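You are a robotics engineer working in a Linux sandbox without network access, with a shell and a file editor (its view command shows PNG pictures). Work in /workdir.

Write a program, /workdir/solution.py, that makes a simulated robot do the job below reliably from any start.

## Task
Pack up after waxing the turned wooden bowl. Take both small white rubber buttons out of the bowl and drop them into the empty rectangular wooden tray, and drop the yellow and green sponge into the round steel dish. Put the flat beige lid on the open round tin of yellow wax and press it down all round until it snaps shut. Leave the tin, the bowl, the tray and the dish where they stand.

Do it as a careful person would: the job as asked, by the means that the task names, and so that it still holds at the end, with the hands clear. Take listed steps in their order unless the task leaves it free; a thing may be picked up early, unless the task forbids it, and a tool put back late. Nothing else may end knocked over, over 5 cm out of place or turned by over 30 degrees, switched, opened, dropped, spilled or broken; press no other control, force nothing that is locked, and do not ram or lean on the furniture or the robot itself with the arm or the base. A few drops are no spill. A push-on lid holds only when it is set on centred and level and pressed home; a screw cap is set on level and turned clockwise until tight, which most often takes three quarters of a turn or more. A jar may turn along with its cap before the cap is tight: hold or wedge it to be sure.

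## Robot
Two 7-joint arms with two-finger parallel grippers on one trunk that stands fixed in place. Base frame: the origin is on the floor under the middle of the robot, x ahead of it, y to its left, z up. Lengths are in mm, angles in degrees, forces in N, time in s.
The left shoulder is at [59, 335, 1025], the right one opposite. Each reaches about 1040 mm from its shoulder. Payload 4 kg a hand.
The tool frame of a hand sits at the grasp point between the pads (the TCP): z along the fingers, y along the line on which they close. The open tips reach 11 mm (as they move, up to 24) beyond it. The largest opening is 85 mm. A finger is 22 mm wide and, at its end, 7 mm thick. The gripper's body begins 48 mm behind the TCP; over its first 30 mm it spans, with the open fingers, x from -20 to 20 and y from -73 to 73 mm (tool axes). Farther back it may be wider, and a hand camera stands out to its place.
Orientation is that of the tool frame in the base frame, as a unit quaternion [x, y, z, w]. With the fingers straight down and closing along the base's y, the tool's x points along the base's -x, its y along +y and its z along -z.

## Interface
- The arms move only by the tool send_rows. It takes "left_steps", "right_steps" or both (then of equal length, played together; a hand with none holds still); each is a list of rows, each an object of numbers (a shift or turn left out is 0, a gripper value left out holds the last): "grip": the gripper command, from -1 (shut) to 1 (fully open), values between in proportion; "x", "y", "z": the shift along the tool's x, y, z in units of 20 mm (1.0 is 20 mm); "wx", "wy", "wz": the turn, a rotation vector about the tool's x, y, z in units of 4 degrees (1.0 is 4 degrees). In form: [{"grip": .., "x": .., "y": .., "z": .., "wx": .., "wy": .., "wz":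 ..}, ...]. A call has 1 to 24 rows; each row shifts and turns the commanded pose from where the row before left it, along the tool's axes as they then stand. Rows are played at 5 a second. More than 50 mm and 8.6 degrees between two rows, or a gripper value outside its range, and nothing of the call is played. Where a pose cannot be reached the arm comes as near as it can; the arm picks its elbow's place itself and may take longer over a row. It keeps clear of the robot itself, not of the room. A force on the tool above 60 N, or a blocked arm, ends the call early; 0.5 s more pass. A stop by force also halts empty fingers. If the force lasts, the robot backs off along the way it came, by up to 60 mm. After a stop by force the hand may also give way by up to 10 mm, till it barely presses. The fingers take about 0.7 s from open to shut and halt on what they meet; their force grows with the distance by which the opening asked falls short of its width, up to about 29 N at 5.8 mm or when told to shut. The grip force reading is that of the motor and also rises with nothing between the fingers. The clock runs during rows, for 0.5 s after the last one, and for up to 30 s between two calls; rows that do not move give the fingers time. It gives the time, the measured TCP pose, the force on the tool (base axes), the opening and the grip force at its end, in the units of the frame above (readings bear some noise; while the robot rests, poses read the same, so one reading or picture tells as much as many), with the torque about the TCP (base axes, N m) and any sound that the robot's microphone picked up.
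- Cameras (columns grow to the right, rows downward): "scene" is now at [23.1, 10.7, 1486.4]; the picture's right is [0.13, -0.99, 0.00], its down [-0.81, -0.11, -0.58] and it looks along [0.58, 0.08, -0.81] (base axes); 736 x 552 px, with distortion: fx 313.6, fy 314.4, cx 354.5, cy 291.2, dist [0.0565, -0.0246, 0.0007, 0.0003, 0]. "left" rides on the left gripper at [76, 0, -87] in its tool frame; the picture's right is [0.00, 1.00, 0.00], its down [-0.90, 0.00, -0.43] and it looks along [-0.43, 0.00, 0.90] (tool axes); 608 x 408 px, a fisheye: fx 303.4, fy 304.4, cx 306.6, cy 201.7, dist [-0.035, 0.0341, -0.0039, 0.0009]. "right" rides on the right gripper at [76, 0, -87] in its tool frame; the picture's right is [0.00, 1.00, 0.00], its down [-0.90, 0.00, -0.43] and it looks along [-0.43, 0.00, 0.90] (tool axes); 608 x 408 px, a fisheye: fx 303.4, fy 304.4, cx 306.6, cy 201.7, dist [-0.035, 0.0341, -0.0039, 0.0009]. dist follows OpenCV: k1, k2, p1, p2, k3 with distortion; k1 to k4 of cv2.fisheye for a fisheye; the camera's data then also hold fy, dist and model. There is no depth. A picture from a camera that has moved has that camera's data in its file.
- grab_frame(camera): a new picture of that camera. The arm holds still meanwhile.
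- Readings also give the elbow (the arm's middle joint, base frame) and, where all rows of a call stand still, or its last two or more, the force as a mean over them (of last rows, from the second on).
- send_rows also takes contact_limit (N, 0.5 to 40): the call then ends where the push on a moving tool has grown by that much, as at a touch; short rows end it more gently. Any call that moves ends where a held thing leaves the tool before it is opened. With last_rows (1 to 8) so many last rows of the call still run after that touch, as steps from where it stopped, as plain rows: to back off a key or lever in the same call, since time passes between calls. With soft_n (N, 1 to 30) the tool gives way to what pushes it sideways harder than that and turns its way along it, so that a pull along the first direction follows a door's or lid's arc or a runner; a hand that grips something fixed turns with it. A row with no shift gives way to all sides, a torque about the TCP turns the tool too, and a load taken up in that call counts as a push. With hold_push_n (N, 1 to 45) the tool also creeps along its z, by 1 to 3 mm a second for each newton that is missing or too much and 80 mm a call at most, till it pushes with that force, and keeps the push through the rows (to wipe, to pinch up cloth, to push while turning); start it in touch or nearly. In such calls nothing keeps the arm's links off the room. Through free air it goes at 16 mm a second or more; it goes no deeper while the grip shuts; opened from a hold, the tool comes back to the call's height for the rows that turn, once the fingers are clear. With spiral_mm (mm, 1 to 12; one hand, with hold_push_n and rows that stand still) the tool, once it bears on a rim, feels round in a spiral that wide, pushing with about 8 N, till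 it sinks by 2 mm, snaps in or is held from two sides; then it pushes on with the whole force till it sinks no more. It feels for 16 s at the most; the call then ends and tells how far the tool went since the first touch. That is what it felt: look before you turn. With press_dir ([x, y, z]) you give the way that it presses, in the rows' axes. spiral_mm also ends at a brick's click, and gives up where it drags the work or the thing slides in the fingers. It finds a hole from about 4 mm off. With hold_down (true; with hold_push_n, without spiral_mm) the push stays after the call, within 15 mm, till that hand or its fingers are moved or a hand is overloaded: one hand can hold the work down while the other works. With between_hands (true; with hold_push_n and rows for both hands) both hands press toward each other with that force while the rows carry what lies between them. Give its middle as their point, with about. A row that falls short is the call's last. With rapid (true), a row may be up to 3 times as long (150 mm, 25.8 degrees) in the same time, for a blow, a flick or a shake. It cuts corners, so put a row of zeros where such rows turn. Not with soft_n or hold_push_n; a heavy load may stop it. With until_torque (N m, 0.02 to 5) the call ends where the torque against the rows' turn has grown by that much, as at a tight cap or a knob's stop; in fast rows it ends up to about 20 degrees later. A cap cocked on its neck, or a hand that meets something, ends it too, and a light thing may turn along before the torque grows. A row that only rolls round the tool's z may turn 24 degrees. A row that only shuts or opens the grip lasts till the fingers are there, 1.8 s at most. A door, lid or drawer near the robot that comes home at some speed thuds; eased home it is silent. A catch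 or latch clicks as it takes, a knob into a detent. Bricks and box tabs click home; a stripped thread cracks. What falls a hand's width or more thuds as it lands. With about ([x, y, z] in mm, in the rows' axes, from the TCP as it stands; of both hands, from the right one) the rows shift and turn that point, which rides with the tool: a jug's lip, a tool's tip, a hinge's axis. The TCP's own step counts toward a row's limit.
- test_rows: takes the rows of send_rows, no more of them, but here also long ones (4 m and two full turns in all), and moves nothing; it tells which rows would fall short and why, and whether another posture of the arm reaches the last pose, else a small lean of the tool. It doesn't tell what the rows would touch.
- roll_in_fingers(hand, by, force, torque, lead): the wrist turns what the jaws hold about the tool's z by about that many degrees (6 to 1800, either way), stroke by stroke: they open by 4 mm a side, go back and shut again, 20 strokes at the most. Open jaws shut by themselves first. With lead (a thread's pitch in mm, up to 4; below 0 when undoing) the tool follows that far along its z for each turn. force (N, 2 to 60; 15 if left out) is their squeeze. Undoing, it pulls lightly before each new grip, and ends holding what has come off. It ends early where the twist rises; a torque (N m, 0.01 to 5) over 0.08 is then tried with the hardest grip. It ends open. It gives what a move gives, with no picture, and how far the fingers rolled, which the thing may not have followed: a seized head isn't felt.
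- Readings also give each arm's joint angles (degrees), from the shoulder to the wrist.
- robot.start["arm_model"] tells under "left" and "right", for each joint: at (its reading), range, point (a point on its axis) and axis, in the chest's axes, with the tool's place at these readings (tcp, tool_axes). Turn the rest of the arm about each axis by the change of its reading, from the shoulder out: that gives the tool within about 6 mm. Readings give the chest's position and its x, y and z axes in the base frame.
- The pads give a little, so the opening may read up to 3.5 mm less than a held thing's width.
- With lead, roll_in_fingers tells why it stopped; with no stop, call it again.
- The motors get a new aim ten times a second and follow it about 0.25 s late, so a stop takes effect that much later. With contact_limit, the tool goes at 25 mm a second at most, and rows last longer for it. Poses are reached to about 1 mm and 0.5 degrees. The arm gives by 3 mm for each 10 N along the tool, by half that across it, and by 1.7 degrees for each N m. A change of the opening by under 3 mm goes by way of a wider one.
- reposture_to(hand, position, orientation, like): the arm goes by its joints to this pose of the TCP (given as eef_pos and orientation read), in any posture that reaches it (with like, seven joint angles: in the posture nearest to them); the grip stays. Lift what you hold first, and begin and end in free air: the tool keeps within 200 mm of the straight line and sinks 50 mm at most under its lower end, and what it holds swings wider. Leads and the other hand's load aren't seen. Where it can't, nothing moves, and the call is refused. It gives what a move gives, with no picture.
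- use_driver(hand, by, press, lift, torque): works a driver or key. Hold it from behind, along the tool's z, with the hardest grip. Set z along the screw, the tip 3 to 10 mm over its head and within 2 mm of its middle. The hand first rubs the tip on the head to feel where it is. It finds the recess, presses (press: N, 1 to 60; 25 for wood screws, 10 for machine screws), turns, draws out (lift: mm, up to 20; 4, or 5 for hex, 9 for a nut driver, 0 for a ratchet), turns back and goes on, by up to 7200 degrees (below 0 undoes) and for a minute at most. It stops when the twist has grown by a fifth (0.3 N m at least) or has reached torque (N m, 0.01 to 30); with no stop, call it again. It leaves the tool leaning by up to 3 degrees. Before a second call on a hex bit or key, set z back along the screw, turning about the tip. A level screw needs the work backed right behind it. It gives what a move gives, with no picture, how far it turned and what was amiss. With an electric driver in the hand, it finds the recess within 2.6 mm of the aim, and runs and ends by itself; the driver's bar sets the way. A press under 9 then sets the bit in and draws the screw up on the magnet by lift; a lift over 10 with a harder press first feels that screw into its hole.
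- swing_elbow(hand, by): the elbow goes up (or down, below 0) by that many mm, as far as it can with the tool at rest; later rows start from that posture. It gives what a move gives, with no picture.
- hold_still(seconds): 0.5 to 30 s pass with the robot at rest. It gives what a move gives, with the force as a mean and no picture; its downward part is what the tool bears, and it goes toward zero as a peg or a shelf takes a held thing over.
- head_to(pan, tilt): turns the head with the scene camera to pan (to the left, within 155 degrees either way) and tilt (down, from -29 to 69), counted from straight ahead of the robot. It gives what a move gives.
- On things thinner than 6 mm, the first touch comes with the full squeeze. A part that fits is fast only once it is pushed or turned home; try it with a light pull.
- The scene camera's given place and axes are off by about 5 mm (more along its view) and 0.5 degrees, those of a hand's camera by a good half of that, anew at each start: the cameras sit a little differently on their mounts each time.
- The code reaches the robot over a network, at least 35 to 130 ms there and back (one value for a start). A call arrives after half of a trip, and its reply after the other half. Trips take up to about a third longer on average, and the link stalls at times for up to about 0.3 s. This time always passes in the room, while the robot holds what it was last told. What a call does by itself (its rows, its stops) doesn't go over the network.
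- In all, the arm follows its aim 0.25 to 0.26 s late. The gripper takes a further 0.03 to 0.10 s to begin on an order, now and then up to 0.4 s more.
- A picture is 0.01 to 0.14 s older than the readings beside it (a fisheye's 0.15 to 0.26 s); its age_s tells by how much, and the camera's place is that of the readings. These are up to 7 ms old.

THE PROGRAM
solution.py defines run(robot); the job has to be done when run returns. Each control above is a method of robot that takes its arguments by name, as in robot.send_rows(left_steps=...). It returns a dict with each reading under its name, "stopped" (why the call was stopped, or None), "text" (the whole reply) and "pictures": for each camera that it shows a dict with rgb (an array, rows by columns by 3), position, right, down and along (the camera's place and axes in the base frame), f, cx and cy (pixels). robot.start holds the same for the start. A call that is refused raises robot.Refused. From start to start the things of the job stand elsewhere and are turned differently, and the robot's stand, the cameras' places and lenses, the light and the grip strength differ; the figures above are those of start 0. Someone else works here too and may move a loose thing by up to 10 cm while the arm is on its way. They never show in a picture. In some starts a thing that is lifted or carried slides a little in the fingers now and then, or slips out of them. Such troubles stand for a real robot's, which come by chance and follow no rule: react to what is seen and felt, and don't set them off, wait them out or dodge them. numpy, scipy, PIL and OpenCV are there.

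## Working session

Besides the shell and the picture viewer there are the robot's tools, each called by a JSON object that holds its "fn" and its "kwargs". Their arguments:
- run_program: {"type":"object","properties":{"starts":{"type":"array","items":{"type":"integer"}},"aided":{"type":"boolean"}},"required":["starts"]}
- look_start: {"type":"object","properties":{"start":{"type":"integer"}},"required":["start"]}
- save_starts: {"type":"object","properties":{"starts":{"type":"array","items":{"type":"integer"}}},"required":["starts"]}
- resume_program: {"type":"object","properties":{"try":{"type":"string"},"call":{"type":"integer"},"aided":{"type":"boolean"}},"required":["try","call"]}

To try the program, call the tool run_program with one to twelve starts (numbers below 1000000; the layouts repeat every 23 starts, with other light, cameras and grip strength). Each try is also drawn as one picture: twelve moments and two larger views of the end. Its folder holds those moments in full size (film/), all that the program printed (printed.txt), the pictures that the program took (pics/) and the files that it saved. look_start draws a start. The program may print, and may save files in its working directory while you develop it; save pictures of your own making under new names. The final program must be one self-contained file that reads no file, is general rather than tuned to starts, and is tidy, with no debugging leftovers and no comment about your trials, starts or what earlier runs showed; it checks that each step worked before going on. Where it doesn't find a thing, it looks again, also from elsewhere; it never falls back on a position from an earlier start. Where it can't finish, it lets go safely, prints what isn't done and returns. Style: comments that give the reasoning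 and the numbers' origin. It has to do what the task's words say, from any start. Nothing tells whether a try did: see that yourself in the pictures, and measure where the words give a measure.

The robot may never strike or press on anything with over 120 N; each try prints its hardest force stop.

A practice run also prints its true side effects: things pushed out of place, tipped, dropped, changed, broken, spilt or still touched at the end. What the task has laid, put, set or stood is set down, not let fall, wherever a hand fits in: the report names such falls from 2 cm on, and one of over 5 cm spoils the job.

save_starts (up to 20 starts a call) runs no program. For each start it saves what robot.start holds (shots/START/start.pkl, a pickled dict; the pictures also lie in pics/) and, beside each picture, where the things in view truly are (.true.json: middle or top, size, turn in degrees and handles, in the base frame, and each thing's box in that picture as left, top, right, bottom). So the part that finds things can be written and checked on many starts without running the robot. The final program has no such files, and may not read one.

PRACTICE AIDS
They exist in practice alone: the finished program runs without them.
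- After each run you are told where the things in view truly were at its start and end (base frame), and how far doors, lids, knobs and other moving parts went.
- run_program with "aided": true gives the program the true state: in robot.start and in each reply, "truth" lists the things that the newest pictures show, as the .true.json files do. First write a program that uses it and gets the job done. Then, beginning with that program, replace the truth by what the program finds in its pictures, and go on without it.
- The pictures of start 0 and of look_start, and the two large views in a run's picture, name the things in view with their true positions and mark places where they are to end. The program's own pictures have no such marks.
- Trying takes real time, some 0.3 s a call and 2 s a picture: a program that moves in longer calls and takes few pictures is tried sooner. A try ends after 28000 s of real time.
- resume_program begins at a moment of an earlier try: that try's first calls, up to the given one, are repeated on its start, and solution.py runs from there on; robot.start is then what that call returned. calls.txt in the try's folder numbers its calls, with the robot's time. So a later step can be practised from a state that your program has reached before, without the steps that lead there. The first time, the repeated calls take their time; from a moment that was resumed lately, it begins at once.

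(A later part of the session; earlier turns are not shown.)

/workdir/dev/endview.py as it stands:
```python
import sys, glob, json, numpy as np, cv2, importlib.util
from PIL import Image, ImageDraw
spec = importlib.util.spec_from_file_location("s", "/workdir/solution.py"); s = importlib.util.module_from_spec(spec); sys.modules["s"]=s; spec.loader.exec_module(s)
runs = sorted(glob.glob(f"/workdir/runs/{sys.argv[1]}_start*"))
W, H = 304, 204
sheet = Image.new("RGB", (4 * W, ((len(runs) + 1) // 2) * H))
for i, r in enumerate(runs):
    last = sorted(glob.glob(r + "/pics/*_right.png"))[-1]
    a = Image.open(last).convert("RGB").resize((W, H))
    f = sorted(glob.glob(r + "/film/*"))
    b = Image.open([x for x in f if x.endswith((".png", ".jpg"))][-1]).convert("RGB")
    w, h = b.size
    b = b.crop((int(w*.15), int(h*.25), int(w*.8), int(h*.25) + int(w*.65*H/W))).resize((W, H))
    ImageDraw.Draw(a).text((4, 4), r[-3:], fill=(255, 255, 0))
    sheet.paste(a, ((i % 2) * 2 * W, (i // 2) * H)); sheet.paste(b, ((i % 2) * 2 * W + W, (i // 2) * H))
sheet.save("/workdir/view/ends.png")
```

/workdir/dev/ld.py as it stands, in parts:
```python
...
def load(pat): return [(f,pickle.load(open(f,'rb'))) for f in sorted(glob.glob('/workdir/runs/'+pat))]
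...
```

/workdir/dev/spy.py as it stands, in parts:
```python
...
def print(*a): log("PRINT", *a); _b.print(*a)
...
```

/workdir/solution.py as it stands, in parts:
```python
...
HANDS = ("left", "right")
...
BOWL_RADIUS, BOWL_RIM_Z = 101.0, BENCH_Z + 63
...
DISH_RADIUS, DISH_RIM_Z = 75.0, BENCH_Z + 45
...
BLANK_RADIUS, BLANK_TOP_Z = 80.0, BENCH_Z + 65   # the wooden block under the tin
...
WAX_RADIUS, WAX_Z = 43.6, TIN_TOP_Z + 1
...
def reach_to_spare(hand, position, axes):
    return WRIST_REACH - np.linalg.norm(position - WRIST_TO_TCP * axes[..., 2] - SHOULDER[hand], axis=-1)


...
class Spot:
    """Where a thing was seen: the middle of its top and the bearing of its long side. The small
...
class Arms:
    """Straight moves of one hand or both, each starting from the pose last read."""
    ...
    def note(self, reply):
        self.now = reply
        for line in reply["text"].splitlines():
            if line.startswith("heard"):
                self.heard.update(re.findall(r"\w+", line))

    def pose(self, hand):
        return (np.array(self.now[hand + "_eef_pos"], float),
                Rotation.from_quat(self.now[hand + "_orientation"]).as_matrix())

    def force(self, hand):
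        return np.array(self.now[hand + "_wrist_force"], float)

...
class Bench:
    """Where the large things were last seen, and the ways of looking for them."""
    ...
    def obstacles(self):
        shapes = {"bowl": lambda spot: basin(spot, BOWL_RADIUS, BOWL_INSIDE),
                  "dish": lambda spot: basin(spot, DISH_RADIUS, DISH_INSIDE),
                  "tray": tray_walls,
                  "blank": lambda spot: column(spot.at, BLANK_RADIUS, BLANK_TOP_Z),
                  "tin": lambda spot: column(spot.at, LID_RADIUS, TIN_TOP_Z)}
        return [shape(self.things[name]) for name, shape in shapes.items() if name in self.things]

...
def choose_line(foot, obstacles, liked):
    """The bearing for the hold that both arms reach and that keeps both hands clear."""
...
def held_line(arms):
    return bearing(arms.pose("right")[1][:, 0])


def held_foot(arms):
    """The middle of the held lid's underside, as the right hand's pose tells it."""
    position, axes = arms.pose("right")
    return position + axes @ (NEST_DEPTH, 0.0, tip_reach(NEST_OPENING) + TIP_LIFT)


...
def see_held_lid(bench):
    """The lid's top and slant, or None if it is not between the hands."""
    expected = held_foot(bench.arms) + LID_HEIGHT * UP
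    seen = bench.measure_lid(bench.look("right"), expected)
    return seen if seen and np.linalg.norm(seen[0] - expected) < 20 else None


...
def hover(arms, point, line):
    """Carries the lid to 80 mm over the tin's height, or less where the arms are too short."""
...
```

View /workdir/view/ends053.png

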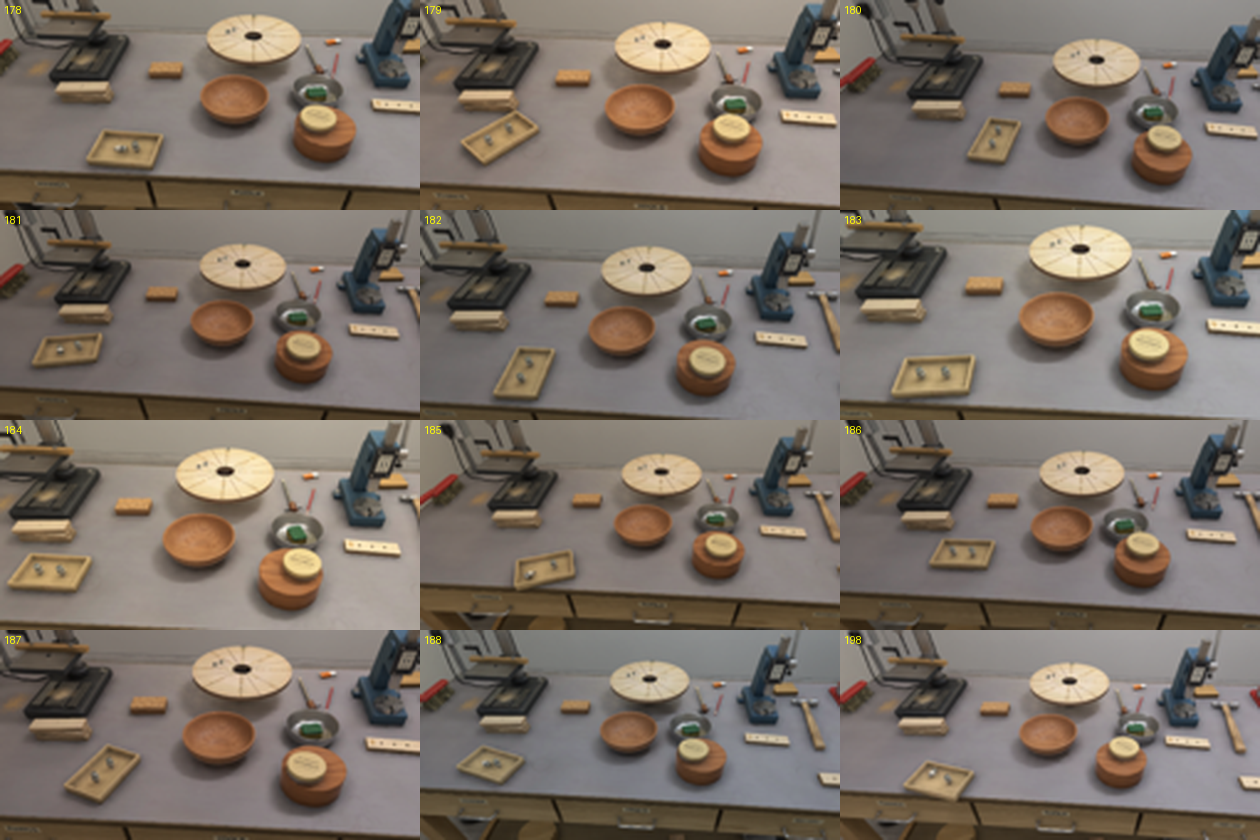

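{"fn": "run_program", "kwargs": {"starts": [189,190,191,192,193,194,195,196,197,199,200]}}

```text
start 189: the program ran to its end; ended at 375 s after 257 calls; force stops 0; side effects: none; picture: runs/054_start189/film.png
truly, at the start (base frame, mm): tin of beeswax polish middle [628.0, -96.0, 927.0], turned -147.0 degrees; rubber gripping button middle [728.0, 180.0, 874.0], turned -90.0 degrees; button tray middle [692.0, 447.0, 863.0], turned -1.0 degrees; rubber gripping button middle [772.0, 180.0, 874.0], turned -90.0 degrees; waxing sponge middle [750.0, 132.0, 870.0]; steel parts dish middle [830.0, -120.0, 873.0], turned -90.0 degrees; cherry bowl blank middle [630.0, -100.0, 882.0], turned -90.0 degrees; wax tin lid middle [580.0, -290.0, 855.0], turned -90.0 degrees; turned cherry bowl middle [750.0, 150.0, 882.0], turned -90.0 degrees
truly, at the end (base frame, mm): tin of beeswax polish middle [630.0, -97.0, 927.0], turned -147.0 degrees; rubber gripping button middle [662.0, 445.0, 872.0], turned -6.0 degrees; button tray middle [692.0, 447.0, 863.0], turned -1.0 degrees; rubber gripping button middle [720.0, 446.0, 872.0], turned 12.0 degrees; waxing sponge middle [828.0, -120.0, 867.0]; steel parts dish middle [830.0, -120.0, 873.0], turned -90.0 degrees; drilled plywood strip middle [600.0, -550.0, 858.0], turned -90.0 degrees
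truly, parts that move: tool drawer slides from 0 (shut) to 330 (open) mm: 0 at the start, 0 to 0 on the way, 0 at the end; third plywood jaw slides from 0 (shut) to 18 (open) mm: 0 at the start, 0 to 0 on the way, 0 at the end; fourth plywood jaw slides from 0 (shut) to 18 (open) mm: -0 at the start, -0 to -0 on the way, -0 at the end; press ram slides from 0 (shut) to 29 (open) mm: 0 at the start, 0 to 0 on the way, 0 at the end; fixings drawer slides from 0 (shut) to 330 (open) mm: 0 at the start, 0 to 0 on the way, 0 at the end; drill stop button slides from 0 (shut) to 3 (open) mm: -0 at the start, -0 to -0 on the way, -0 at the end; drill spindle turns from 0 (shut) to 360 (open) degrees: 0 at the start, 0 to 0 on the way, 0 at the end; drill table slides from 0 (shut) to 32 (open) mm: 0 at the start, 0 to 0 on the way, 0 at the end

start 190: the program ran to its end; ended at 353 s after 244 calls; force stops 0; side effects: none; picture: runs/054_start190/film.png
truly, at the start (base frame, mm): tin of beeswax polish middle [650.0, -146.0, 927.0], turned -10.0 degrees; rubber gripping button middle [728.0, 130.0, 874.0], turned -90.0 degrees; button tray middle [691.0, 347.0, 863.0], turned 22.0 degrees; rubber gripping button middle [772.0, 130.0, 874.0], turned -90.0 degrees; waxing sponge middle [750.0, 82.0, 870.0]; steel parts dish middle [818.0, -197.0, 873.0], turned 83.0 degrees; drilled plywood strip middle [600.0, -600.0, 858.0], turned -90.0 degrees
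truly, at the end (base frame, mm): tin of beeswax polish middle [650.0, -145.0, 927.0], turned -10.0 degrees; rubber gripping button middle [661.0, 335.0, 872.0], turned -16.0 degrees; button tray middle [691.0, 347.0, 863.0], turned 22.0 degrees; rubber gripping button middle [717.0, 357.0, 872.0], turned -14.0 degrees; waxing sponge middle [814.0, -195.0, 867.0]; steel parts dish middle [818.0, -197.0, 873.0], turned 83.0 degrees; drilled plywood strip middle [600.0, -600.0, 858.0], turned -90.0 degrees
truly, parts that move: tool drawer slides from 0 (shut) to 330 (open) mm: 0 at the start, 0 to 0 on the way, 0 at the end; third plywood jaw slides from 0 (shut) to 18 (open) mm: 0 at the start, 0 to 0 on the way, 0 at the end; fourth plywood jaw slides from 0 (shut) to 18 (open) mm: -0 at the start, -0 to -0 on the way, -0 at the end; press ram slides from 0 (shut) to 29 (open) mm: 0 at the start, 0 to 0 on the way, 0 at the end; fixings drawer slides from 0 (shut) to 330 (open) mm: 0 at the start, 0 to 0 on the way, 0 at the end; drill stop button slides from 0 (shut) to 3 (open) mm: -0 at the start, -0 to -0 on the way, -0 at the end; second plywood jaw slides from 0 (shut) to 18 (open) mm: 0 at the start, 0 to 0 on the way, 0 at the end; first plywood jaw slides from 0 (shut) to 18 (open) mm: 0 at the start, 0 to 0 on the way, 0 at the end

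start 191: the program ran to its end; ended at 362 s after 256 calls; force stops 0; side effects: none; picture: runs/054_start191/film.png
truly, at the start (base frame, mm): tin of beeswax polish middle [601.0, -139.0, 927.0], turned 73.0 degrees; rubber gripping button middle [678.0, 130.0, 874.0], turned -90.0 degrees; button tray middle [559.0, 512.0, 863.0], turned 49.0 degrees; rubber gripping button middle [722.0, 130.0, 874.0], turned -90.0 degrees; waxing sponge middle [700.0, 82.0, 870.0]; steel parts dish middle [780.0, -170.0, 873.0], turned -90.0 degrees; cherry bowl blank middle [580.0, -150.0, 882.0], turned -90.0 degrees; wax tin lid middle [530.0, -340.0, 855.0], turned -90.0 degrees
truly, at the end (base frame, mm): tin of beeswax polish middle [601.0, -140.0, 927.0], turned 74.0 degrees; rubber gripping button middle [538.0, 488.0, 872.0], turned -4.0 degrees; button tray middle [559.0, 512.0, 863.0], turned 49.0 degrees; rubber gripping button middle [581.0, 534.0, 872.0], turned 28.0 degrees; waxing sponge middle [780.0, -168.0, 867.0]; steel parts dish middle [780.0, -170.0, 873.0], turned -90.0 degrees; drilled plywood strip middle [550.0, -600.0, 858.0], turned -90.0 degrees
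truly, parts that move: tool drawer slides from 0 (shut) to 330 (open) mm: 0 at the start, 0 to 0 on the way, 0 at the end; third plywood jaw slides from 0 (shut) to 18 (open) mm: 0 at the start, 0 to 0 on the way, 0 at the end; fourth plywood jaw slides from 0 (shut) to 18 (open) mm: -0 at the start, -0 to -0 on the way, -0 at the end; press ram slides from 0 (shut) to 29 (open) mm: 0 at the start, 0 to 0 on the way, 0 at the end; fixings drawer slides from 0 (shut) to 330 (open) mm: 0 at the start, 0 to 0 on the way, 0 at the end; drill stop button slides from 0 (shut) to 3 (open) mm: -0 at the start, -0 to -0 on the way, -0 at the end; drill spindle turns from 0 (shut) to 360 (open) degrees: 0 at the start, 0 to 0 on the way, 0 at the end; drill start button slides from 0 (shut) to 3 (open) mm: -0 at the start, -0 to -0 on the way, -0 at the end

start 192: the program ran to its end; ended at 359 s after 253 calls; force stops 0; side effects: none; picture: runs/054_start192/film.png
truly, at the start (base frame, mm): tin of beeswax polish middle [654.0, -157.0, 927.0], turned 162.0 degrees; rubber gripping button middle [728.0, 130.0, 874.0], turned -90.0 degrees; button tray middle [559.0, 380.0, 863.0], turned 70.0 degrees; rubber gripping button middle [772.0, 130.0, 874.0], turned -90.0 degrees; waxing sponge middle [750.0, 82.0, 870.0]; steel parts dish middle [812.0, -211.0, 873.0], turned -95.0 degrees; cherry bowl blank middle [630.0, -150.0, 882.0], turned -90.0 degrees
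truly, at the end (base frame, mm): tin of beeswax polish middle [657.0, -162.0, 927.0], turned 162.0 degrees; rubber gripping button middle [551.0, 356.0, 872.0], turned -21.0 degrees; button tray middle [559.0, 380.0, 863.0], turned 70.0 degrees; rubber gripping button middle [571.0, 416.0, 872.0], turned 4.0 degrees; waxing sponge middle [815.0, -212.0, 867.0]; steel parts dish middle [812.0, -211.0, 873.0], turned -95.0 degrees; drilled plywood strip middle [600.0, -600.0, 858.0], turned -90.0 degrees
truly, parts that move: tool drawer slides from 0 (shut) to 330 (open) mm: 0 at the start, 0 to 0 on the way, 0 at the end; third plywood jaw slides from 0 (shut) to 18 (open) mm: 0 at the start, 0 to 0 on the way, 0 at the end; fourth plywood jaw slides from 0 (shut) to 18 (open) mm: -0 at the start, -0 to -0 on the way, -0 at the end; press ram slides from 0 (shut) to 29 (open) mm: 0 at the start, 0 to 0 on the way, 0 at the end; fixings drawer slides from 0 (shut) to 330 (open) mm: 0 at the start, 0 to 0 on the way, 0 at the end; second plywood jaw slides from 0 (shut) to 18 (open) mm: 0 at the start, 0 to 0 on the way, 0 at the end; first plywood jaw slides from 0 (shut) to 18 (open) mm: 0 at the start, 0 to 0 on the way, 0 at the end; slotted anvil plate turns from 0 (shut) to 270 (open) degrees: 0 at the start, 0 to 0 on the way, 0 at the end

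start 193: the program ran to its end; ended at 388 s after 270 calls; force stops 0; side effects: none; picture: runs/054_start193/film.png
truly, at the start (base frame, mm): tin of beeswax polish middle [596.0, -142.0, 927.0], turned 62.0 degrees; rubber gripping button middle [678.0, 130.0, 874.0], turned -90.0 degrees; button tray middle [607.0, 406.0, 863.0], turned 96.0 degrees; rubber gripping button middle [722.0, 130.0, 874.0], turned -90.0 degrees; waxing sponge middle [700.0, 82.0, 870.0]; steel parts dish middle [765.0, -149.0, 873.0], turned 165.0 degrees; cherry bowl blank middle [580.0, -150.0, 882.0], turned -90.0 degrees; wax tin lid middle [530.0, -340.0, 855.0], turned -90.0 degrees
truly, at the end (base frame, mm): tin of beeswax polish middle [600.0, -142.0, 927.0], turned 63.0 degrees; rubber gripping button middle [610.0, 375.0, 872.0], turned -8.0 degrees; button tray middle [607.0, 406.0, 863.0], turned 96.0 degrees; rubber gripping button middle [600.0, 436.0, 872.0], turned 27.0 degrees; waxing sponge middle [764.0, -149.0, 867.0]; steel parts dish middle [765.0, -149.0, 873.0], turned 165.0 degrees; drilled plywood strip middle [550.0, -600.0, 858.0], turned -90.0 degrees
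truly, parts that move: tool drawer slides from 0 (shut) to 330 (open) mm: 0 at the start, 0 to 0 on the way, 0 at the end; third plywood jaw slides from 0 (shut) to 18 (open) mm: 0 at the start, 0 to 0 on the way, 0 at the end; fourth plywood jaw slides from 0 (shut) to 18 (open) mm: -0 at the start, -0 to -0 on the way, -0 at the end; press ram slides from 0 (shut) to 29 (open) mm: 0 at the start, 0 to 0 on the way, 0 at the end; fixings drawer slides from 0 (shut) to 330 (open) mm: 0 at the start, 0 to 0 on the way, 0 at the end; drill stop button slides from 0 (shut) to 3 (open) mm: -0 at the start, -0 to -0 on the way, -0 at the end; drill spindle turns from 0 (shut) to 360 (open) degrees: 0 at the start, 0 to 0 on the way, 0 at the end; drill table slides from 0 (shut) to 32 (open) mm: 0 at the start, 0 to 0 on the way, 0 at the end

start 194: the program ran to its end; ended at 558 s after 486 calls; force stops 0; side effects: none; picture: runs/054_start194/film.png
truly, at the start (base frame, mm): tin of beeswax polish middle [675.0, -82.0, 927.0], turned -27.0 degrees; rubber gripping button middle [778.0, 180.0, 874.0], turned -90.0 degrees; button tray middle [603.0, 400.0, 863.0], turned 83.0 degrees; rubber gripping button middle [822.0, 180.0, 874.0], turned -90.0 degrees; waxing sponge middle [800.0, 132.0, 870.0]; steel parts dish middle [882.0, -151.0, 873.0], turned 179.0 degrees; drilled plywood strip middle [650.0, -550.0, 858.0], turned -90.0 degrees
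truly, at the end (base frame, mm): tin of beeswax polish middle [650.0, -85.0, 927.0], turned -26.0 degrees; rubber gripping button middle [599.0, 370.0, 872.0], turned -14.0 degrees; button tray middle [603.0, 400.0, 863.0], turned 83.0 degrees; rubber gripping button middle [604.0, 414.0, 864.0], turned -1.0 degrees; waxing sponge middle [880.0, -149.0, 867.0]; steel parts dish middle [882.0, -151.0, 873.0], turned 179.0 degrees; drilled plywood strip middle [650.0, -550.0, 858.0], turned -90.0 degrees
truly, parts that move: tool drawer slides from 0 (shut) to 330 (open) mm: 0 at the start, 0 to 0 on the way, 0 at the end; third plywood jaw slides from 0 (shut) to 18 (open) mm: 0 at the start, 0 to 0 on the way, 0 at the end; fourth plywood jaw slides from 0 (shut) to 18 (open) mm: -0 at the start, -0 to -0 on the way, -0 at the end; fixings drawer slides from 0 (shut) to 330 (open) mm: 0 at the start, 0 to 0 on the way, 0 at the end; second plywood jaw slides from 0 (shut) to 18 (open) mm: 0 at the start, 0 to 0 on the way, 0 at the end; first plywood jaw slides from 0 (shut) to 18 (open) mm: 0 at the start, 0 to 0 on the way, 0 at the end; press ram slides from 0 (shut) to 29 (open) mm: 0 at the start, 0 to 0 on the way, 0 at the end; finishing drawer slides from 0 (shut) to 330 (open) mm: 0 at the start, 0 to 0 on the way, 0 at the end
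Trying again with the lid: the arms do not reach that far together.
Beginning afresh: close the tin (the tin is not to be seen).
Not done: close the tin (the tin is not to be seen).

start 195: the program ran to its end; ended at 361 s after 258 calls; force stops 0; side effects: none; picture: runs/054_start195/film.png
truly, at the start (base frame, mm): tin of beeswax polish middle [611.0, -138.0, 927.0], turned 85.0 degrees; rubber gripping button middle [728.0, 130.0, 874.0], turned -90.0 degrees; button tray middle [596.0, 416.0, 863.0], turned 106.0 degrees; rubber gripping button middle [772.0, 130.0, 874.0], turned -90.0 degrees; waxing sponge middle [750.0, 82.0, 870.0]; steel parts dish middle [812.0, -180.0, 873.0], turned 84.0 degrees; cherry bowl blank middle [630.0, -150.0, 882.0], turned -90.0 degrees; wax tin lid middle [580.0, -340.0, 855.0], turned -90.0 degrees
truly, at the end (base frame, mm): tin of beeswax polish middle [616.0, -136.0, 927.0], turned 85.0 degrees; rubber gripping button middle [608.0, 392.0, 872.0], turned -1.0 degrees; button tray middle [596.0, 416.0, 863.0], turned 106.0 degrees; rubber gripping button middle [588.0, 447.0, 872.0], turned 8.0 degrees; waxing sponge middle [811.0, -184.0, 867.0]; steel parts dish middle [812.0, -180.0, 873.0], turned 84.0 degrees; drilled plywood strip middle [600.0, -600.0, 858.0], turned -90.0 degrees
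truly, parts that move: tool drawer slides from 0 (shut) to 330 (open) mm: 0 at the start, 0 to 0 on the way, 0 at the end; third plywood jaw slides from 0 (shut) to 18 (open) mm: 0 at the start, 0 to 0 on the way, 0 at the end; fourth plywood jaw slides from 0 (shut) to 18 (open) mm: -0 at the start, -0 to -0 on the way, -0 at the end; fixings drawer slides from 0 (shut) to 330 (open) mm: 0 at the start, 0 to 0 on the way, 0 at the end; second plywood jaw slides from 0 (shut) to 18 (open) mm: 0 at the start, 0 to 0 on the way, 0 at the end; first plywood jaw slides from 0 (shut) to 18 (open) mm: 0 at the start, 0 to 0 on the way, 0 at the end; drill stop button slides from 0 (shut) to 3 (open) mm: -0 at the start, -0 to -0 on the way, -0 at the end; drill table slides from 0 (shut) to 32 (open) mm: 0 at the start, 0 to 0 on the way, 0 at the end

start 196: the program ran to its end; ended at 362 s after 265 calls; force stops 0; side effects: none; picture: runs/054_start196/film.png
truly, at the start (base frame, mm): tin of beeswax polish middle [634.0, -201.0, 927.0], turned -138.0 degrees; rubber gripping button middle [728.0, 80.0, 874.0], turned -90.0 degrees; button tray middle [616.0, 362.0, 863.0], turned -82.0 degrees; rubber gripping button middle [772.0, 80.0, 874.0], turned -90.0 degrees; waxing sponge middle [750.0, 32.0, 870.0]; steel parts dish middle [836.0, -154.0, 873.0], turned -1.0 degrees; cherry bowl blank middle [630.0, -200.0, 882.0], turned -90.0 degrees; wax tin lid middle [580.0, -390.0, 855.0], turned -90.0 degrees; turned cherry bowl middle [750.0, 50.0, 882.0], turned -90.0 degrees
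truly, at the end (base frame, mm): tin of beeswax polish middle [636.0, -201.0, 927.0], turned -138.0 degrees; rubber gripping button middle [621.0, 336.0, 872.0], turned -19.0 degrees; button tray middle [616.0, 362.0, 863.0], turned -82.0 degrees; rubber gripping button middle [608.0, 394.0, 872.0], turned 6.0 degrees; waxing sponge middle [833.0, -151.0, 867.0]; steel parts dish middle [836.0, -154.0, 873.0], turned -1.0 degrees; drilled plywood strip middle [600.0, -650.0, 858.0], turned -90.0 degrees
truly, parts that move: tool drawer slides from 0 (shut) to 330 (open) mm: 0 at the start, 0 to 0 on the way, 0 at the end; third plywood jaw slides from 0 (shut) to 18 (open) mm: 0 at the start, 0 to 0 on the way, 0 at the end; fourth plywood jaw slides from 0 (shut) to 18 (open) mm: -0 at the start, -0 to -0 on the way, -0 at the end; press ram slides from 0 (shut) to 29 (open) mm: 0 at the start, 0 to 0 on the way, 0 at the end; fixings drawer slides from 0 (shut) to 330 (open) mm: 0 at the start, 0 to 0 on the way, 0 at the end; drill stop button slides from 0 (shut) to 3 (open) mm: -0 at the start, -0 to -0 on the way, -0 at the end; second plywood jaw slides from 0 (shut) to 18 (open) mm: 0 at the start, 0 to 0 on the way, 0 at the end; first plywood jaw slides from 0 (shut) to 18 (open) mm: 0 at the start, 0 to 0 on the way, 0 at the end

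start 197: the program ran to its end; ended at 355 s after 241 calls; force stops 0; side effects: none; picture: runs/054_start197/film.png
truly, at the start (base frame, mm): tin of beeswax polish middle [555.0, -150.0, 927.0], turned -90.0 degrees; rubber gripping button middle [678.0, 130.0, 874.0], turned -90.0 degrees; button tray middle [627.0, 354.0, 863.0], turned -104.0 degrees; rubber gripping button middle [722.0, 130.0, 874.0], turned -90.0 degrees; waxing sponge middle [700.0, 82.0, 870.0]; steel parts dish middle [780.0, -170.0, 873.0], turned -90.0 degrees; cherry bowl blank middle [580.0, -150.0, 882.0], turned -90.0 degrees; wax tin lid middle [530.0, -340.0, 855.0], turned -90.0 degrees; turned cherry bowl middle [700.0, 100.0, 882.0], turned -90.0 degrees
truly, at the end (base frame, mm): tin of beeswax polish middle [555.0, -148.0, 927.0], turned -90.0 degrees; rubber gripping button middle [619.0, 323.0, 872.0], turned -15.0 degrees; button tray middle [627.0, 354.0, 863.0], turned -104.0 degrees; rubber gripping button middle [636.0, 385.0, 872.0], turned -148.0 degrees; waxing sponge middle [780.0, -170.0, 867.0]; steel parts dish middle [780.0, -170.0, 873.0], turned -90.0 degrees; drilled plywood strip middle [550.0, -600.0, 858.0], turned -90.0 degrees
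truly, parts that move: tool drawer slides from 0 (shut) to 330 (open) mm: 0 at the start, 0 to 0 on the way, 0 at the end; third plywood jaw slides from 0 (shut) to 18 (open) mm: 0 at the start, 0 to 0 on the way, 0 at the end; fourth plywood jaw slides from 0 (shut) to 18 (open) mm: -0 at the start, -0 to -0 on the way, -0 at the end; fixings drawer slides from 0 (shut) to 330 (open) mm: 0 at the start, 0 to 0 on the way, 0 at the end; drill stop button slides from 0 (shut) to 3 (open) mm: -0 at the start, -0 to -0 on the way, -0 at the end; drill spindle turns from 0 (shut) to 360 (open) degrees: 0 at the start, 0 to 0 on the way, 0 at the end; second plywood jaw slides from 0 (shut) to 18 (open) mm: 0 at the start, 0 to 0 on the way, 0 at the end; first plywood jaw slides from 0 (shut) to 18 (open) mm: 0 at the start, 0 to 0 on the way, 0 at the end

start 199: the program ran to its end; ended at 343 s after 237 calls; force stops 0; side effects: none; picture: runs/054_start199/film.png
truly, at the start (base frame, mm): tin of beeswax polish middle [643.0, -189.0, 927.0], turned -22.0 degrees; rubber gripping button middle [728.0, 80.0, 874.0], turned -90.0 degrees; button tray middle [556.0, 371.0, 863.0], turned 45.0 degrees; rubber gripping button middle [772.0, 80.0, 874.0], turned -90.0 degrees; waxing sponge middle [750.0, 32.0, 870.0]; steel parts dish middle [823.0, -231.0, 873.0], turned 14.0 degrees; cherry bowl blank middle [630.0, -200.0, 882.0], turned -90.0 degrees; wax tin lid middle [580.0, -390.0, 855.0], turned -90.0 degrees
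truly, at the end (base frame, mm): tin of beeswax polish middle [644.0, -187.0, 927.0], turned -22.0 degrees; rubber gripping button middle [535.0, 350.0, 872.0], turned -13.0 degrees; button tray middle [556.0, 371.0, 863.0], turned 45.0 degrees; rubber gripping button middle [577.0, 393.0, 872.0], turned 20.0 degrees; waxing sponge middle [827.0, -234.0, 867.0]; steel parts dish middle [823.0, -231.0, 873.0], turned 14.0 degrees; drilled plywood strip middle [600.0, -650.0, 858.0], turned -90.0 degrees
truly, parts that move: tool drawer slides from 0 (shut) to 330 (open) mm: 0 at the start, 0 to 0 on the way, 0 at the end; third plywood jaw slides from 0 (shut) to 18 (open) mm: 0 at the start, 0 to 0 on the way, 0 at the end; fourth plywood jaw slides from 0 (shut) to 18 (open) mm: -0 at the start, -0 to -0 on the way, -0 at the end; press ram slides from 0 (shut) to 29 (open) mm: 0 at the start, 0 to 0 on the way, 0 at the end; fixings drawer slides from 0 (shut) to 330 (open) mm: 0 at the start, 0 to 0 on the way, 0 at the end; second plywood jaw slides from 0 (shut) to 18 (open) mm: 0 at the start, 0 to 0 on the way, 0 at the end; first plywood jaw slides from 0 (shut) to 18 (open) mm: 0 at the start, 0 to 0 on the way, 0 at the end; slotted anvil plate turns from 0 (shut) to 270 (open) degrees: 0 at the start, 0 to 0 on the way, 0 at the end

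start 200: the program ran to its end; ended at 359 s after 257 calls; force stops 0; side effects: none; picture: runs/054_start200/film.png
truly, at the start (base frame, mm): tin of beeswax polish middle [644.0, -158.0, 927.0], turned 164.0 degrees; rubber gripping button middle [728.0, 130.0, 874.0], turned -90.0 degrees; button tray middle [589.0, 441.0, 863.0], turned -93.0 degrees; rubber gripping button middle [772.0, 130.0, 874.0], turned -90.0 degrees; waxing sponge middle [750.0, 82.0, 870.0]; steel parts dish middle [819.0, -153.0, 873.0], turned 13.0 degrees; drilled plywood strip middle [600.0, -600.0, 858.0], turned -90.0 degrees; turned cherry bowl middle [750.0, 100.0, 882.0], turned -90.0 degrees
truly, at the end (base frame, mm): tin of beeswax polish middle [649.0, -158.0, 927.0], turned 165.0 degrees; rubber gripping button middle [587.0, 413.0, 872.0], turned 5.0 degrees; button tray middle [590.0, 441.0, 863.0], turned -93.0 degrees; rubber gripping button middle [591.0, 475.0, 872.0], turned 9.0 degrees; waxing sponge middle [819.0, -153.0, 867.0]; steel parts dish middle [819.0, -153.0, 873.0], turned 13.0 degrees; drilled plywood strip middle [600.0, -600.0, 858.0], turned -90.0 degrees
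truly, parts that move: tool drawer slides from 0 (shut) to 330 (open) mm: 0 at the start, 0 to 0 on the way, 0 at the end; third plywood jaw slides from 0 (shut) to 18 (open) mm: 0 at the start, 0 to 0 on the way, 0 at the end; fourth plywood jaw slides from 0 (shut) to 18 (open) mm: -0 at the start, -0 to -0 on the way, -0 at the end; press ram slides from 0 (shut) to 29 (open) mm: 0 at the start, 0 to 0 on the way, 0 at the end; fixings drawer slides from 0 (shut) to 330 (open) mm: 0 at the start, 0 to 0 on the way, 0 at the end; second plywood jaw slides from 0 (shut) to 18 (open) mm: 0 at the start, 0 to 0 on the way, 0 at the end; first plywood jaw slides from 0 (shut) to 18 (open) mm: 0 at the start, 0 to 0 on the way, 0 at the end; drill stop button slides from 0 (shut) to 3 (open) mm: -0 at the start, -0 to -0 on the way, -0 at the end
```

```bash
cd /workdir && mkdir -p keep && cp -r runs/054_start194 keep/ && python3 dev/endview.py 054; ls runs/054_start194/pics/*.png | sed 's/.*\///;s/.png//' | tr '\n' ' '; echo; sed -n 150,235p runs/054_start194/calls.txt | tr '\n' ';'
```

```text
000_left 000_right 000_scene 007_scene 012_left 016_left 021_left 025_left 029_left 033_left 037_left 042_left 055_left 066_left 070_left 076_left 080_left 094_left 104_left 109_left 116_right 119_right 124_right 128_right 132_right 135_right 140_right 144_right 158_right 168_right 172_right 177_right 180_right 190_right 198_right 202_right 205_right 209_right 212_right 215_right 225_right 232_right 245_right 250_right 262_right 267_right 279_right 284_right 296_right 300_right 303_right 306_right 309_right 314_scene 317_scene 320_scene 323_scene 326_scene 329_right 332_right 335_right 338_right 342_scene 345_scene 348_scene 351_scene 354_scene 357_right 360_right 363_right 366_right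 370_scene 373_scene 376_scene 379_scene 382_scene 385_right 388_right 391_right 394_right 398_scene 401_scene 404_scene 407_scene 410_scene 413_right 416_right 419_right 422_right 426_scene 429_scene 432_scene 435_scene 438_scene 441_right 444_right 447_right 450_right 454_scene 457_scene 460_scene 463_scene 466_scene 469_right 472_right 475_right 478_right 482_scene 485_scene 488_scene 491_scene 494_scene 497_right 500_right 503_right 506_right 510_scene 513_scene 516_scene 519_scene 522_scene 
150 215.5 s grab_frame;151 217.1 s send_rows;152 218.2 s hold_still;153 218.2 s grab_frame;154 219.5 s send_rows;155 223.5 s send_rows;156 224.4 s send_rows;157 225.8 s send_rows;158 230.8 s reposture_to;159 231.9 s send_rows;160 232.9 s send_rows;161 233.9 s hold_still;162 234.0 s grab_frame;163 235.4 s send_rows;164 237.5 s send_rows;165 239.5 s send_rows;166 240.5 s send_rows;167 241.2 s send_rows;168 242.3 s hold_still;169 242.4 s grab_frame;170 245.0 s send_rows;171 246.4 s send_rows;172 247.5 s hold_still;173 247.5 s grab_frame;174 248.7 s send_rows;175 249.8 s hold_still;176 249.9 s grab_frame;177 253.7 s send_rows;178 254.8 s hold_still;179 254.8 s grab_frame;180 256.0 s send_rows;181 257.1 s hold_still;182 257.2 s grab_frame;183 262.7 s send_rows;184 263.8 s hold_still;185 263.9 s grab_frame;186 265.4 s send_rows;187 269.3 s send_rows;188 276.1 s reposture_to;189 277.4 s send_rows;190 278.3 s swing_elbow;191 281.1 s send_rows;192 281.9 s send_rows;193 282.9 s hold_still;194 283.0 s grab_frame;195 283.8 s send_rows;196 286.1 s swing_elbow;197 286.9 s send_rows;198 287.7 s send_rows;199 288.8 s hold_still;200 288.8 s grab_frame;201 291.0 s send_rows;202 291.8 s send_rows;203 293.8 s send_rows;204 296.0 s send_rows;205 297.3 s send_rows;206 298.3 s send_rows;207 299.1 s send_rows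;208 299.9 s send_rows;209 301.6 s send_rows;210 302.4 s send_rows;211 303.5 s hold_still;212 303.6 s grab_frame;213 304.4 s send_rows;214 305.2 s send_rows;215 306.0 s send_rows;216 307.1 s hold_still;217 307.2 s grab_frame;218 309.3 s send_rows;219 311.3 s send_rows;220 313.4 s send_rows;221 315.0 s send_rows;222 316.2 s send_rows;223 316.9 s send_rows;224 317.8 s send_rows;225 319.1 s send_rows;226 319.9 s send_rows;227 321.0 s hold_still;228 321.1 s grab_frame;229 322.0 s send_rows;230 322.8 s send_rows;231 323.6 s send_rows;232 324.8 s hold_still;233 324.9 s grab_frame;234 326.7 s send_rows;235 328.7 s send_rows;
```

View /workdir/view/ends.png

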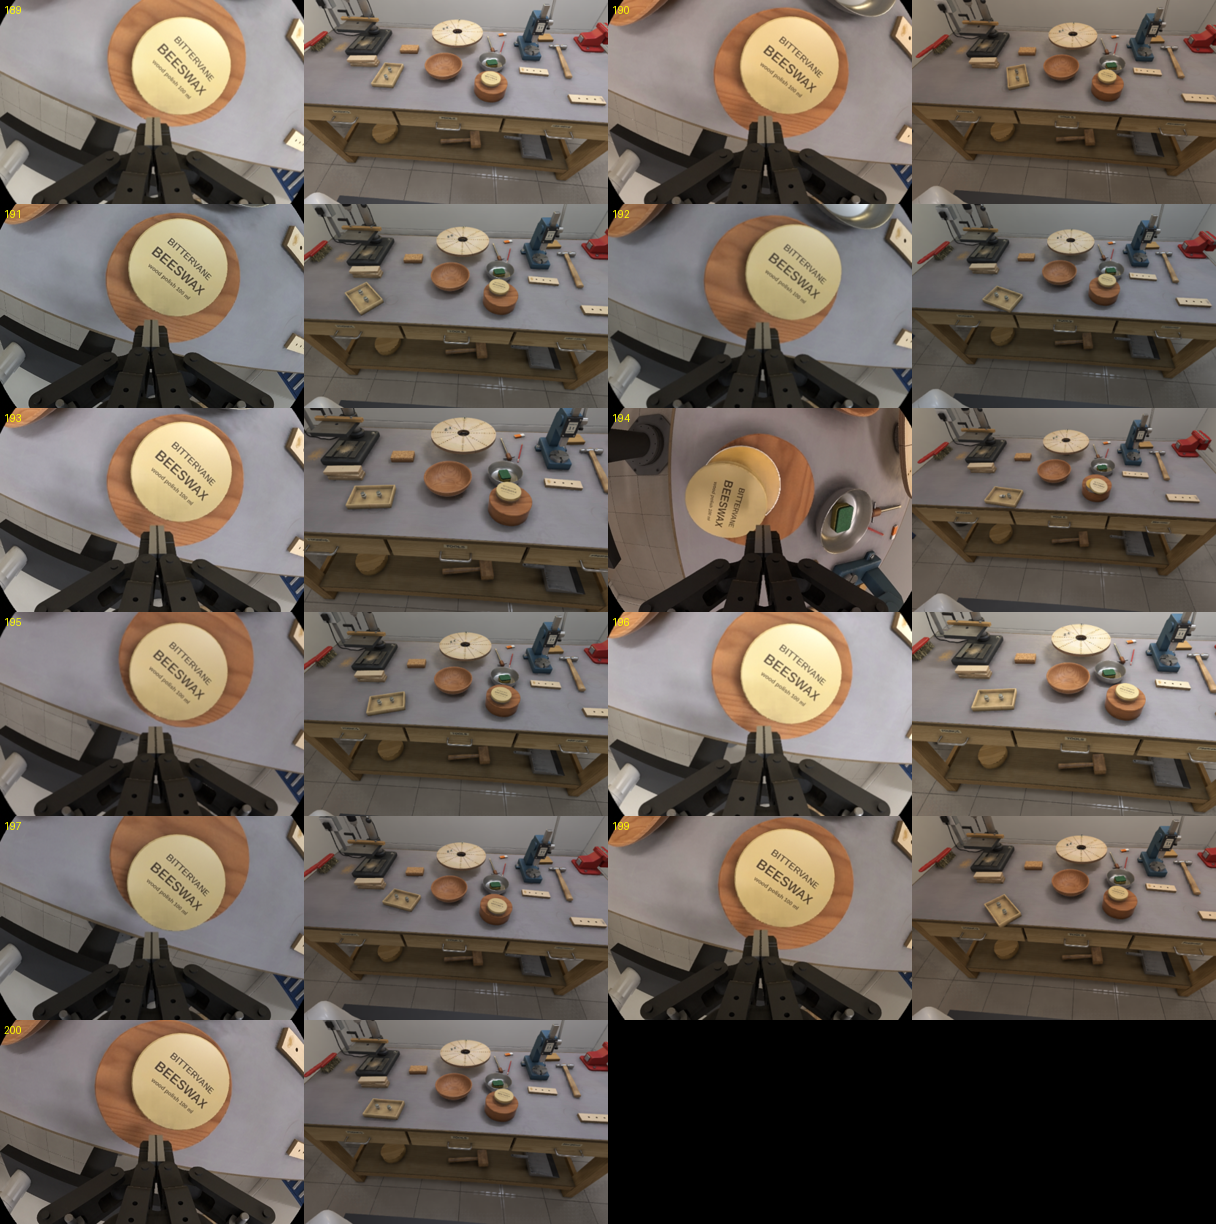

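```bash
cd /workdir && python3 - <<'E'
from PIL import Image, ImageDraw
r="keep/054_start194/pics/"
names=["177_right","198_right","202_right","205_right","209_right","212_right","215_right","225_right","232_right","245_right","262_right","296_right"]
W,H=320,215
s=Image.new("RGB",(4*W,3*H))
for i,n in enumerate(names):
    a=Image.open(r+n+".png").convert("RGB").resize((W,H)); ImageDraw.Draw(a).text((4,4),n,fill=(255,255,0)); s.paste(a,((i%4)*W,(i//4)*H))
s.save("view/s194.png")
E
python3 - <<'E'
import sys, json, glob, numpy as np, importlib.util
from PIL import Image
np.set_printoptions(precision=1,suppress=True)
spec = importlib.util.spec_from_file_location("s", "/workdir/solution.py"); s = importlib.util.module_from_spec(spec); sys.modules["s"]=s; spec.loader.exec_module(s)
r="/workdir/keep/054_start194/pics/"
for n in ["198_right","202_right","205_right","209_right","212_right","215_right"]:
    j=json.load(open(r+n+".json")); print(n, np.array(j["position"]), np.array(j["right"])*100, np.array(j["along"])*100)
E
```

```text
198_right [ 614.2 -270.9  959.1] [81.8 57.6 -0. ] [ 24.8 -35.3 -90.2]
202_right [ 613.3 -268.8  972.8] [82.3 56.7  0.1] [ 24.8 -35.8 -90. ]
205_right [ 613.4 -268.9  972.4] [82.4 56.7  0.1] [ 24.8 -35.8 -90. ]
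209_right [ 612.5 -268.7 1125.7] [82.5 56.5 -0.1] [ 24.5 -35.9 -90. ]
212_right [ 612.6 -268.9 1125.8] [82.5 56.5 -0. ] [ 24.6 -36.  -90. ]
215_right [ 661.   -46.7 1099.1] [96.4 26.7 -0.9] [ 10.5 -41.1 -90.5]
```

View /workdir/view/s194.png

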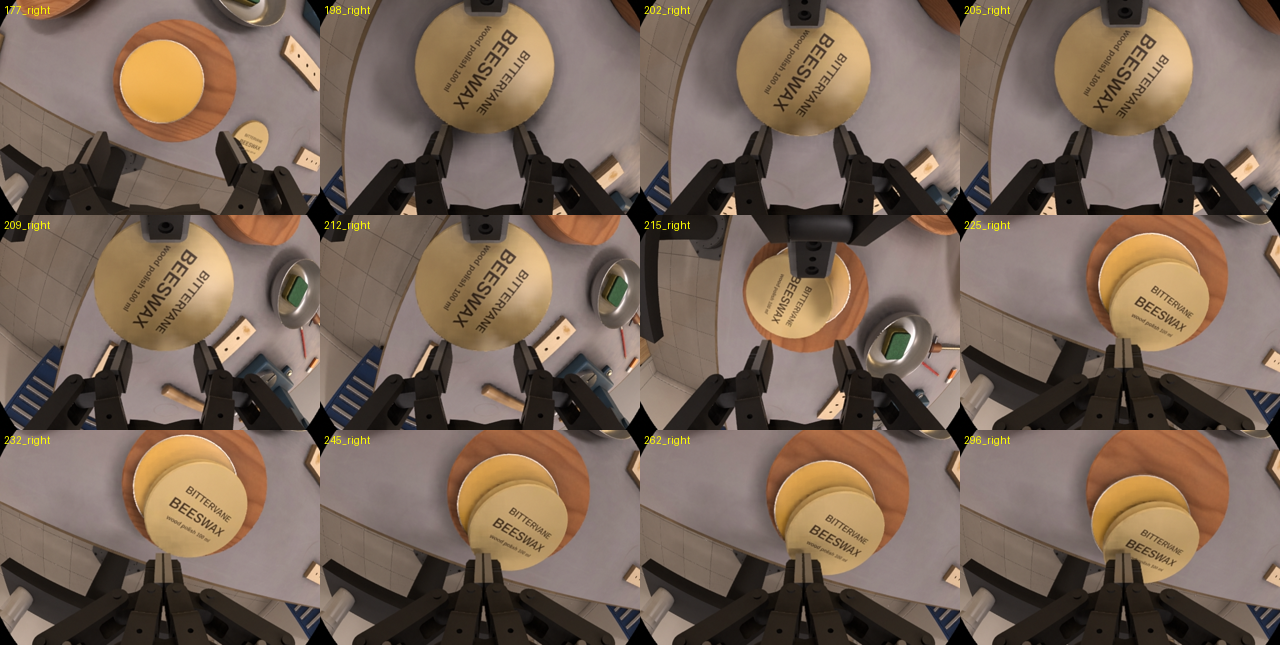

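```bash
cd /workdir && sed -n 233,262p runs/054_start194/calls.txt | tr '\n' ';'; cat > dev/p42.py <<'E'


def run(robot):
    np.set_printoptions(precision=1, suppress=True, linewidth=220)
    arms = Arms(robot)
    bench = Bench(arms)
    bench.things["tin"] = Spot(np.array([675.0, -82.0, WAX_Z]))
    bench.things["blank"] = Spot(np.array([680.0, -100.0, BLANK_TOP_Z]))
    bench.things["bowl"] = Spot(np.array([800.0, 150.0, BOWL_RIM_Z]))
    bench.things["dish"] = Spot(np.array([882.0, -151.0, DISH_RIM_Z]))
    def show(tag):
        print(tag, arms.now["clock"], "foot", held_foot(arms), "line", round(held_line(arms), 1), "gap", round(np.linalg.norm(arms.pose("left")[0] - arms.pose("right")[0]), 1))
        for h in HANDS:
            print("    ", h, arms.pose(h)[0], "F", arms.force(h), "q", np.array(arms.now[h + "_joint angles"]), "spare", round(reach_to_spare(h, *arms.pose(h))))
        print("    ", [l for l in arms.now["text"].splitlines() if not re.match(r"(left|right|chest|head|clock)", l)][:4])
    show("start")
    orig = robot.send_rows
    class R:
        Refused = robot.Refused
        def __getattr__(s, n): return getattr(robot, n)
        def send_rows(s, **kw):
            r = orig(**kw); arms.note(r); show("sent %d" % len(kw.get("right_steps", []))); return r
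    arms.robot = R()
    tin = bench.things["tin"]
    line = choose_line(tin.at, bench.obstacles(), 105.0)
    print("line", line)
    try:
        hover(arms, tin.at, line)
    except Trouble as t:
        print(t)
    print(see_held_lid(bench))
E
cat bak/final_candidate4.py dev/p42.py > solution.py
```

```text
233 324.9 s grab_frame;234 326.7 s send_rows;235 328.7 s send_rows;236 331.1 s send_rows;237 332.4 s send_rows;238 333.4 s send_rows;239 334.2 s send_rows;240 335.1 s send_rows;241 336.6 s send_rows;242 337.6 s send_rows;243 338.7 s hold_still;244 338.7 s grab_frame;245 339.6 s send_rows;246 340.6 s send_rows;247 341.4 s send_rows;248 342.5 s hold_still;249 342.5 s grab_frame;250 344.4 s send_rows;251 346.3 s send_rows;252 348.7 s send_rows;253 350.1 s send_rows;254 351.3 s send_rows;255 352.1 s send_rows;256 352.9 s send_rows;257 354.0 s send_rows;258 354.8 s send_rows;259 355.9 s hold_still;260 356.0 s grab_frame;261 356.8 s send_rows;262 357.8 s send_rows;
```

{"fn": "resume_program", "kwargs": {"try": "054_start194", "call": 233}}

```text
start 194: the program ran to its end; ended at 330 s after 3 calls; force stops 0; side effects: none; picture: runs/055_start194/film.png
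truly, at the start (base frame, mm): tin of beeswax polish middle [675.0, -82.0, 927.0], turned -27.0 degrees; rubber gripping button middle [778.0, 180.0, 874.0], turned -90.0 degrees; button tray middle [603.0, 400.0, 863.0], turned 83.0 degrees; rubber gripping button middle [822.0, 180.0, 874.0], turned -90.0 degrees; waxing sponge middle [800.0, 132.0, 870.0]; steel parts dish middle [882.0, -151.0, 873.0], turned 179.0 degrees; drilled plywood strip middle [650.0, -550.0, 858.0], turned -90.0 degrees
truly, at the end (base frame, mm): tin of beeswax polish middle [663.0, -83.0, 927.0], turned -27.0 degrees; rubber gripping button middle [599.0, 370.0, 872.0], turned -14.0 degrees; button tray middle [603.0, 400.0, 863.0], turned 83.0 degrees; rubber gripping button middle [604.0, 414.0, 864.0], turned -1.0 degrees; waxing sponge middle [880.0, -149.0, 867.0]; steel parts dish middle [882.0, -151.0, 873.0], turned 179.0 degrees; wax tin lid middle [647.0, -101.0, 940.0], turned -101.0 degrees; cherry bowl blank middle [680.0, -100.0, 882.0], turned -90.0 degrees; turned cherry bowl middle [800.0, 150.0, 882.0], turned -90.0 degrees; tool drawer middle [729.0, 100.0, 719.0], slid to 0.0 (shut 0.0, open 330.0); drilled plywood strip middle [835.0, -350.0, 858.0], turned -94.0 degrees
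truly, parts that move: tool drawer slides from 0 (shut) to 330 (open) mm: 0 at the start, 0 to 0 on the way, 0 at the end; third plywood jaw slides from 0 (shut) to 18 (open) mm: 0 at the start, 0 to 0 on the way, 0 at the end; fourth plywood jaw slides from 0 (shut) to 18 (open) mm: -0 at the start, -0 to -0 on the way, -0 at the end; fixings drawer slides from 0 (shut) to 330 (open) mm: 0 at the start, 0 to 0 on the way, 0 at the end; second plywood jaw slides from 0 (shut) to 18 (open) mm: 0 at the start, 0 to 0 on the way, 0 at the end; first plywood jaw slides from 0 (shut) to 18 (open) mm: 0 at the start, 0 to 0 on the way, 0 at the end; press ram slides from 0 (shut) to 29 (open) mm: 0 at the start, 0 to 0 on the way, 0 at the end; finishing drawer slides from 0 (shut) to 330 (open) mm: 0 at the start, 0 to 0 on the way, 0 at the end
start 324.9 foot [653.9 -61.9 961.4] line 22.5 gap 768.3
     left [ 329.7  620.  1129.9] F [ 0.3  0.2 -0.2] q [-52.1  11.4  -6.2  78.4   1.2  90.2  26.1] spare 145
     right [607.  -81.3 983.3] F [-0.7 -0.3  0.4] q [ 35.4  44.4  26.6  54.3 -18.4  84.9   8.5] spare 55
     ['taken']
line 105.0
sent 24 328.8 foot [635.3 -34.3 974.8] line 52.0 gap 682.7
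     left [  71.8  333.3 1126.2] F [ 0.7  0.3 -0.1] q [-59.1 -42.2  -1.3 113.7  -1.1 109.6   8.9] spare 305
     right [604.  -74.2 996.8] F [-0.1 -0.8  0.1] q [ 33.2  43.7  19.8  51.8 -13.3  86.5  34.1] spare 49
     ['the left forearm leant on something, up to 69 N', 'hardest press of base, trunk or arm so far: 66 N', 'stops so far: 1', "stopped in row 17 (left hand): the arm was blocked (forearm on the robot's body); the commanded pose is now the measured one"]
the carry ended early: stopped in row 17 (left hand): the arm was blocked (forearm on the robot's body); the commanded pose is now the measured one
None
```

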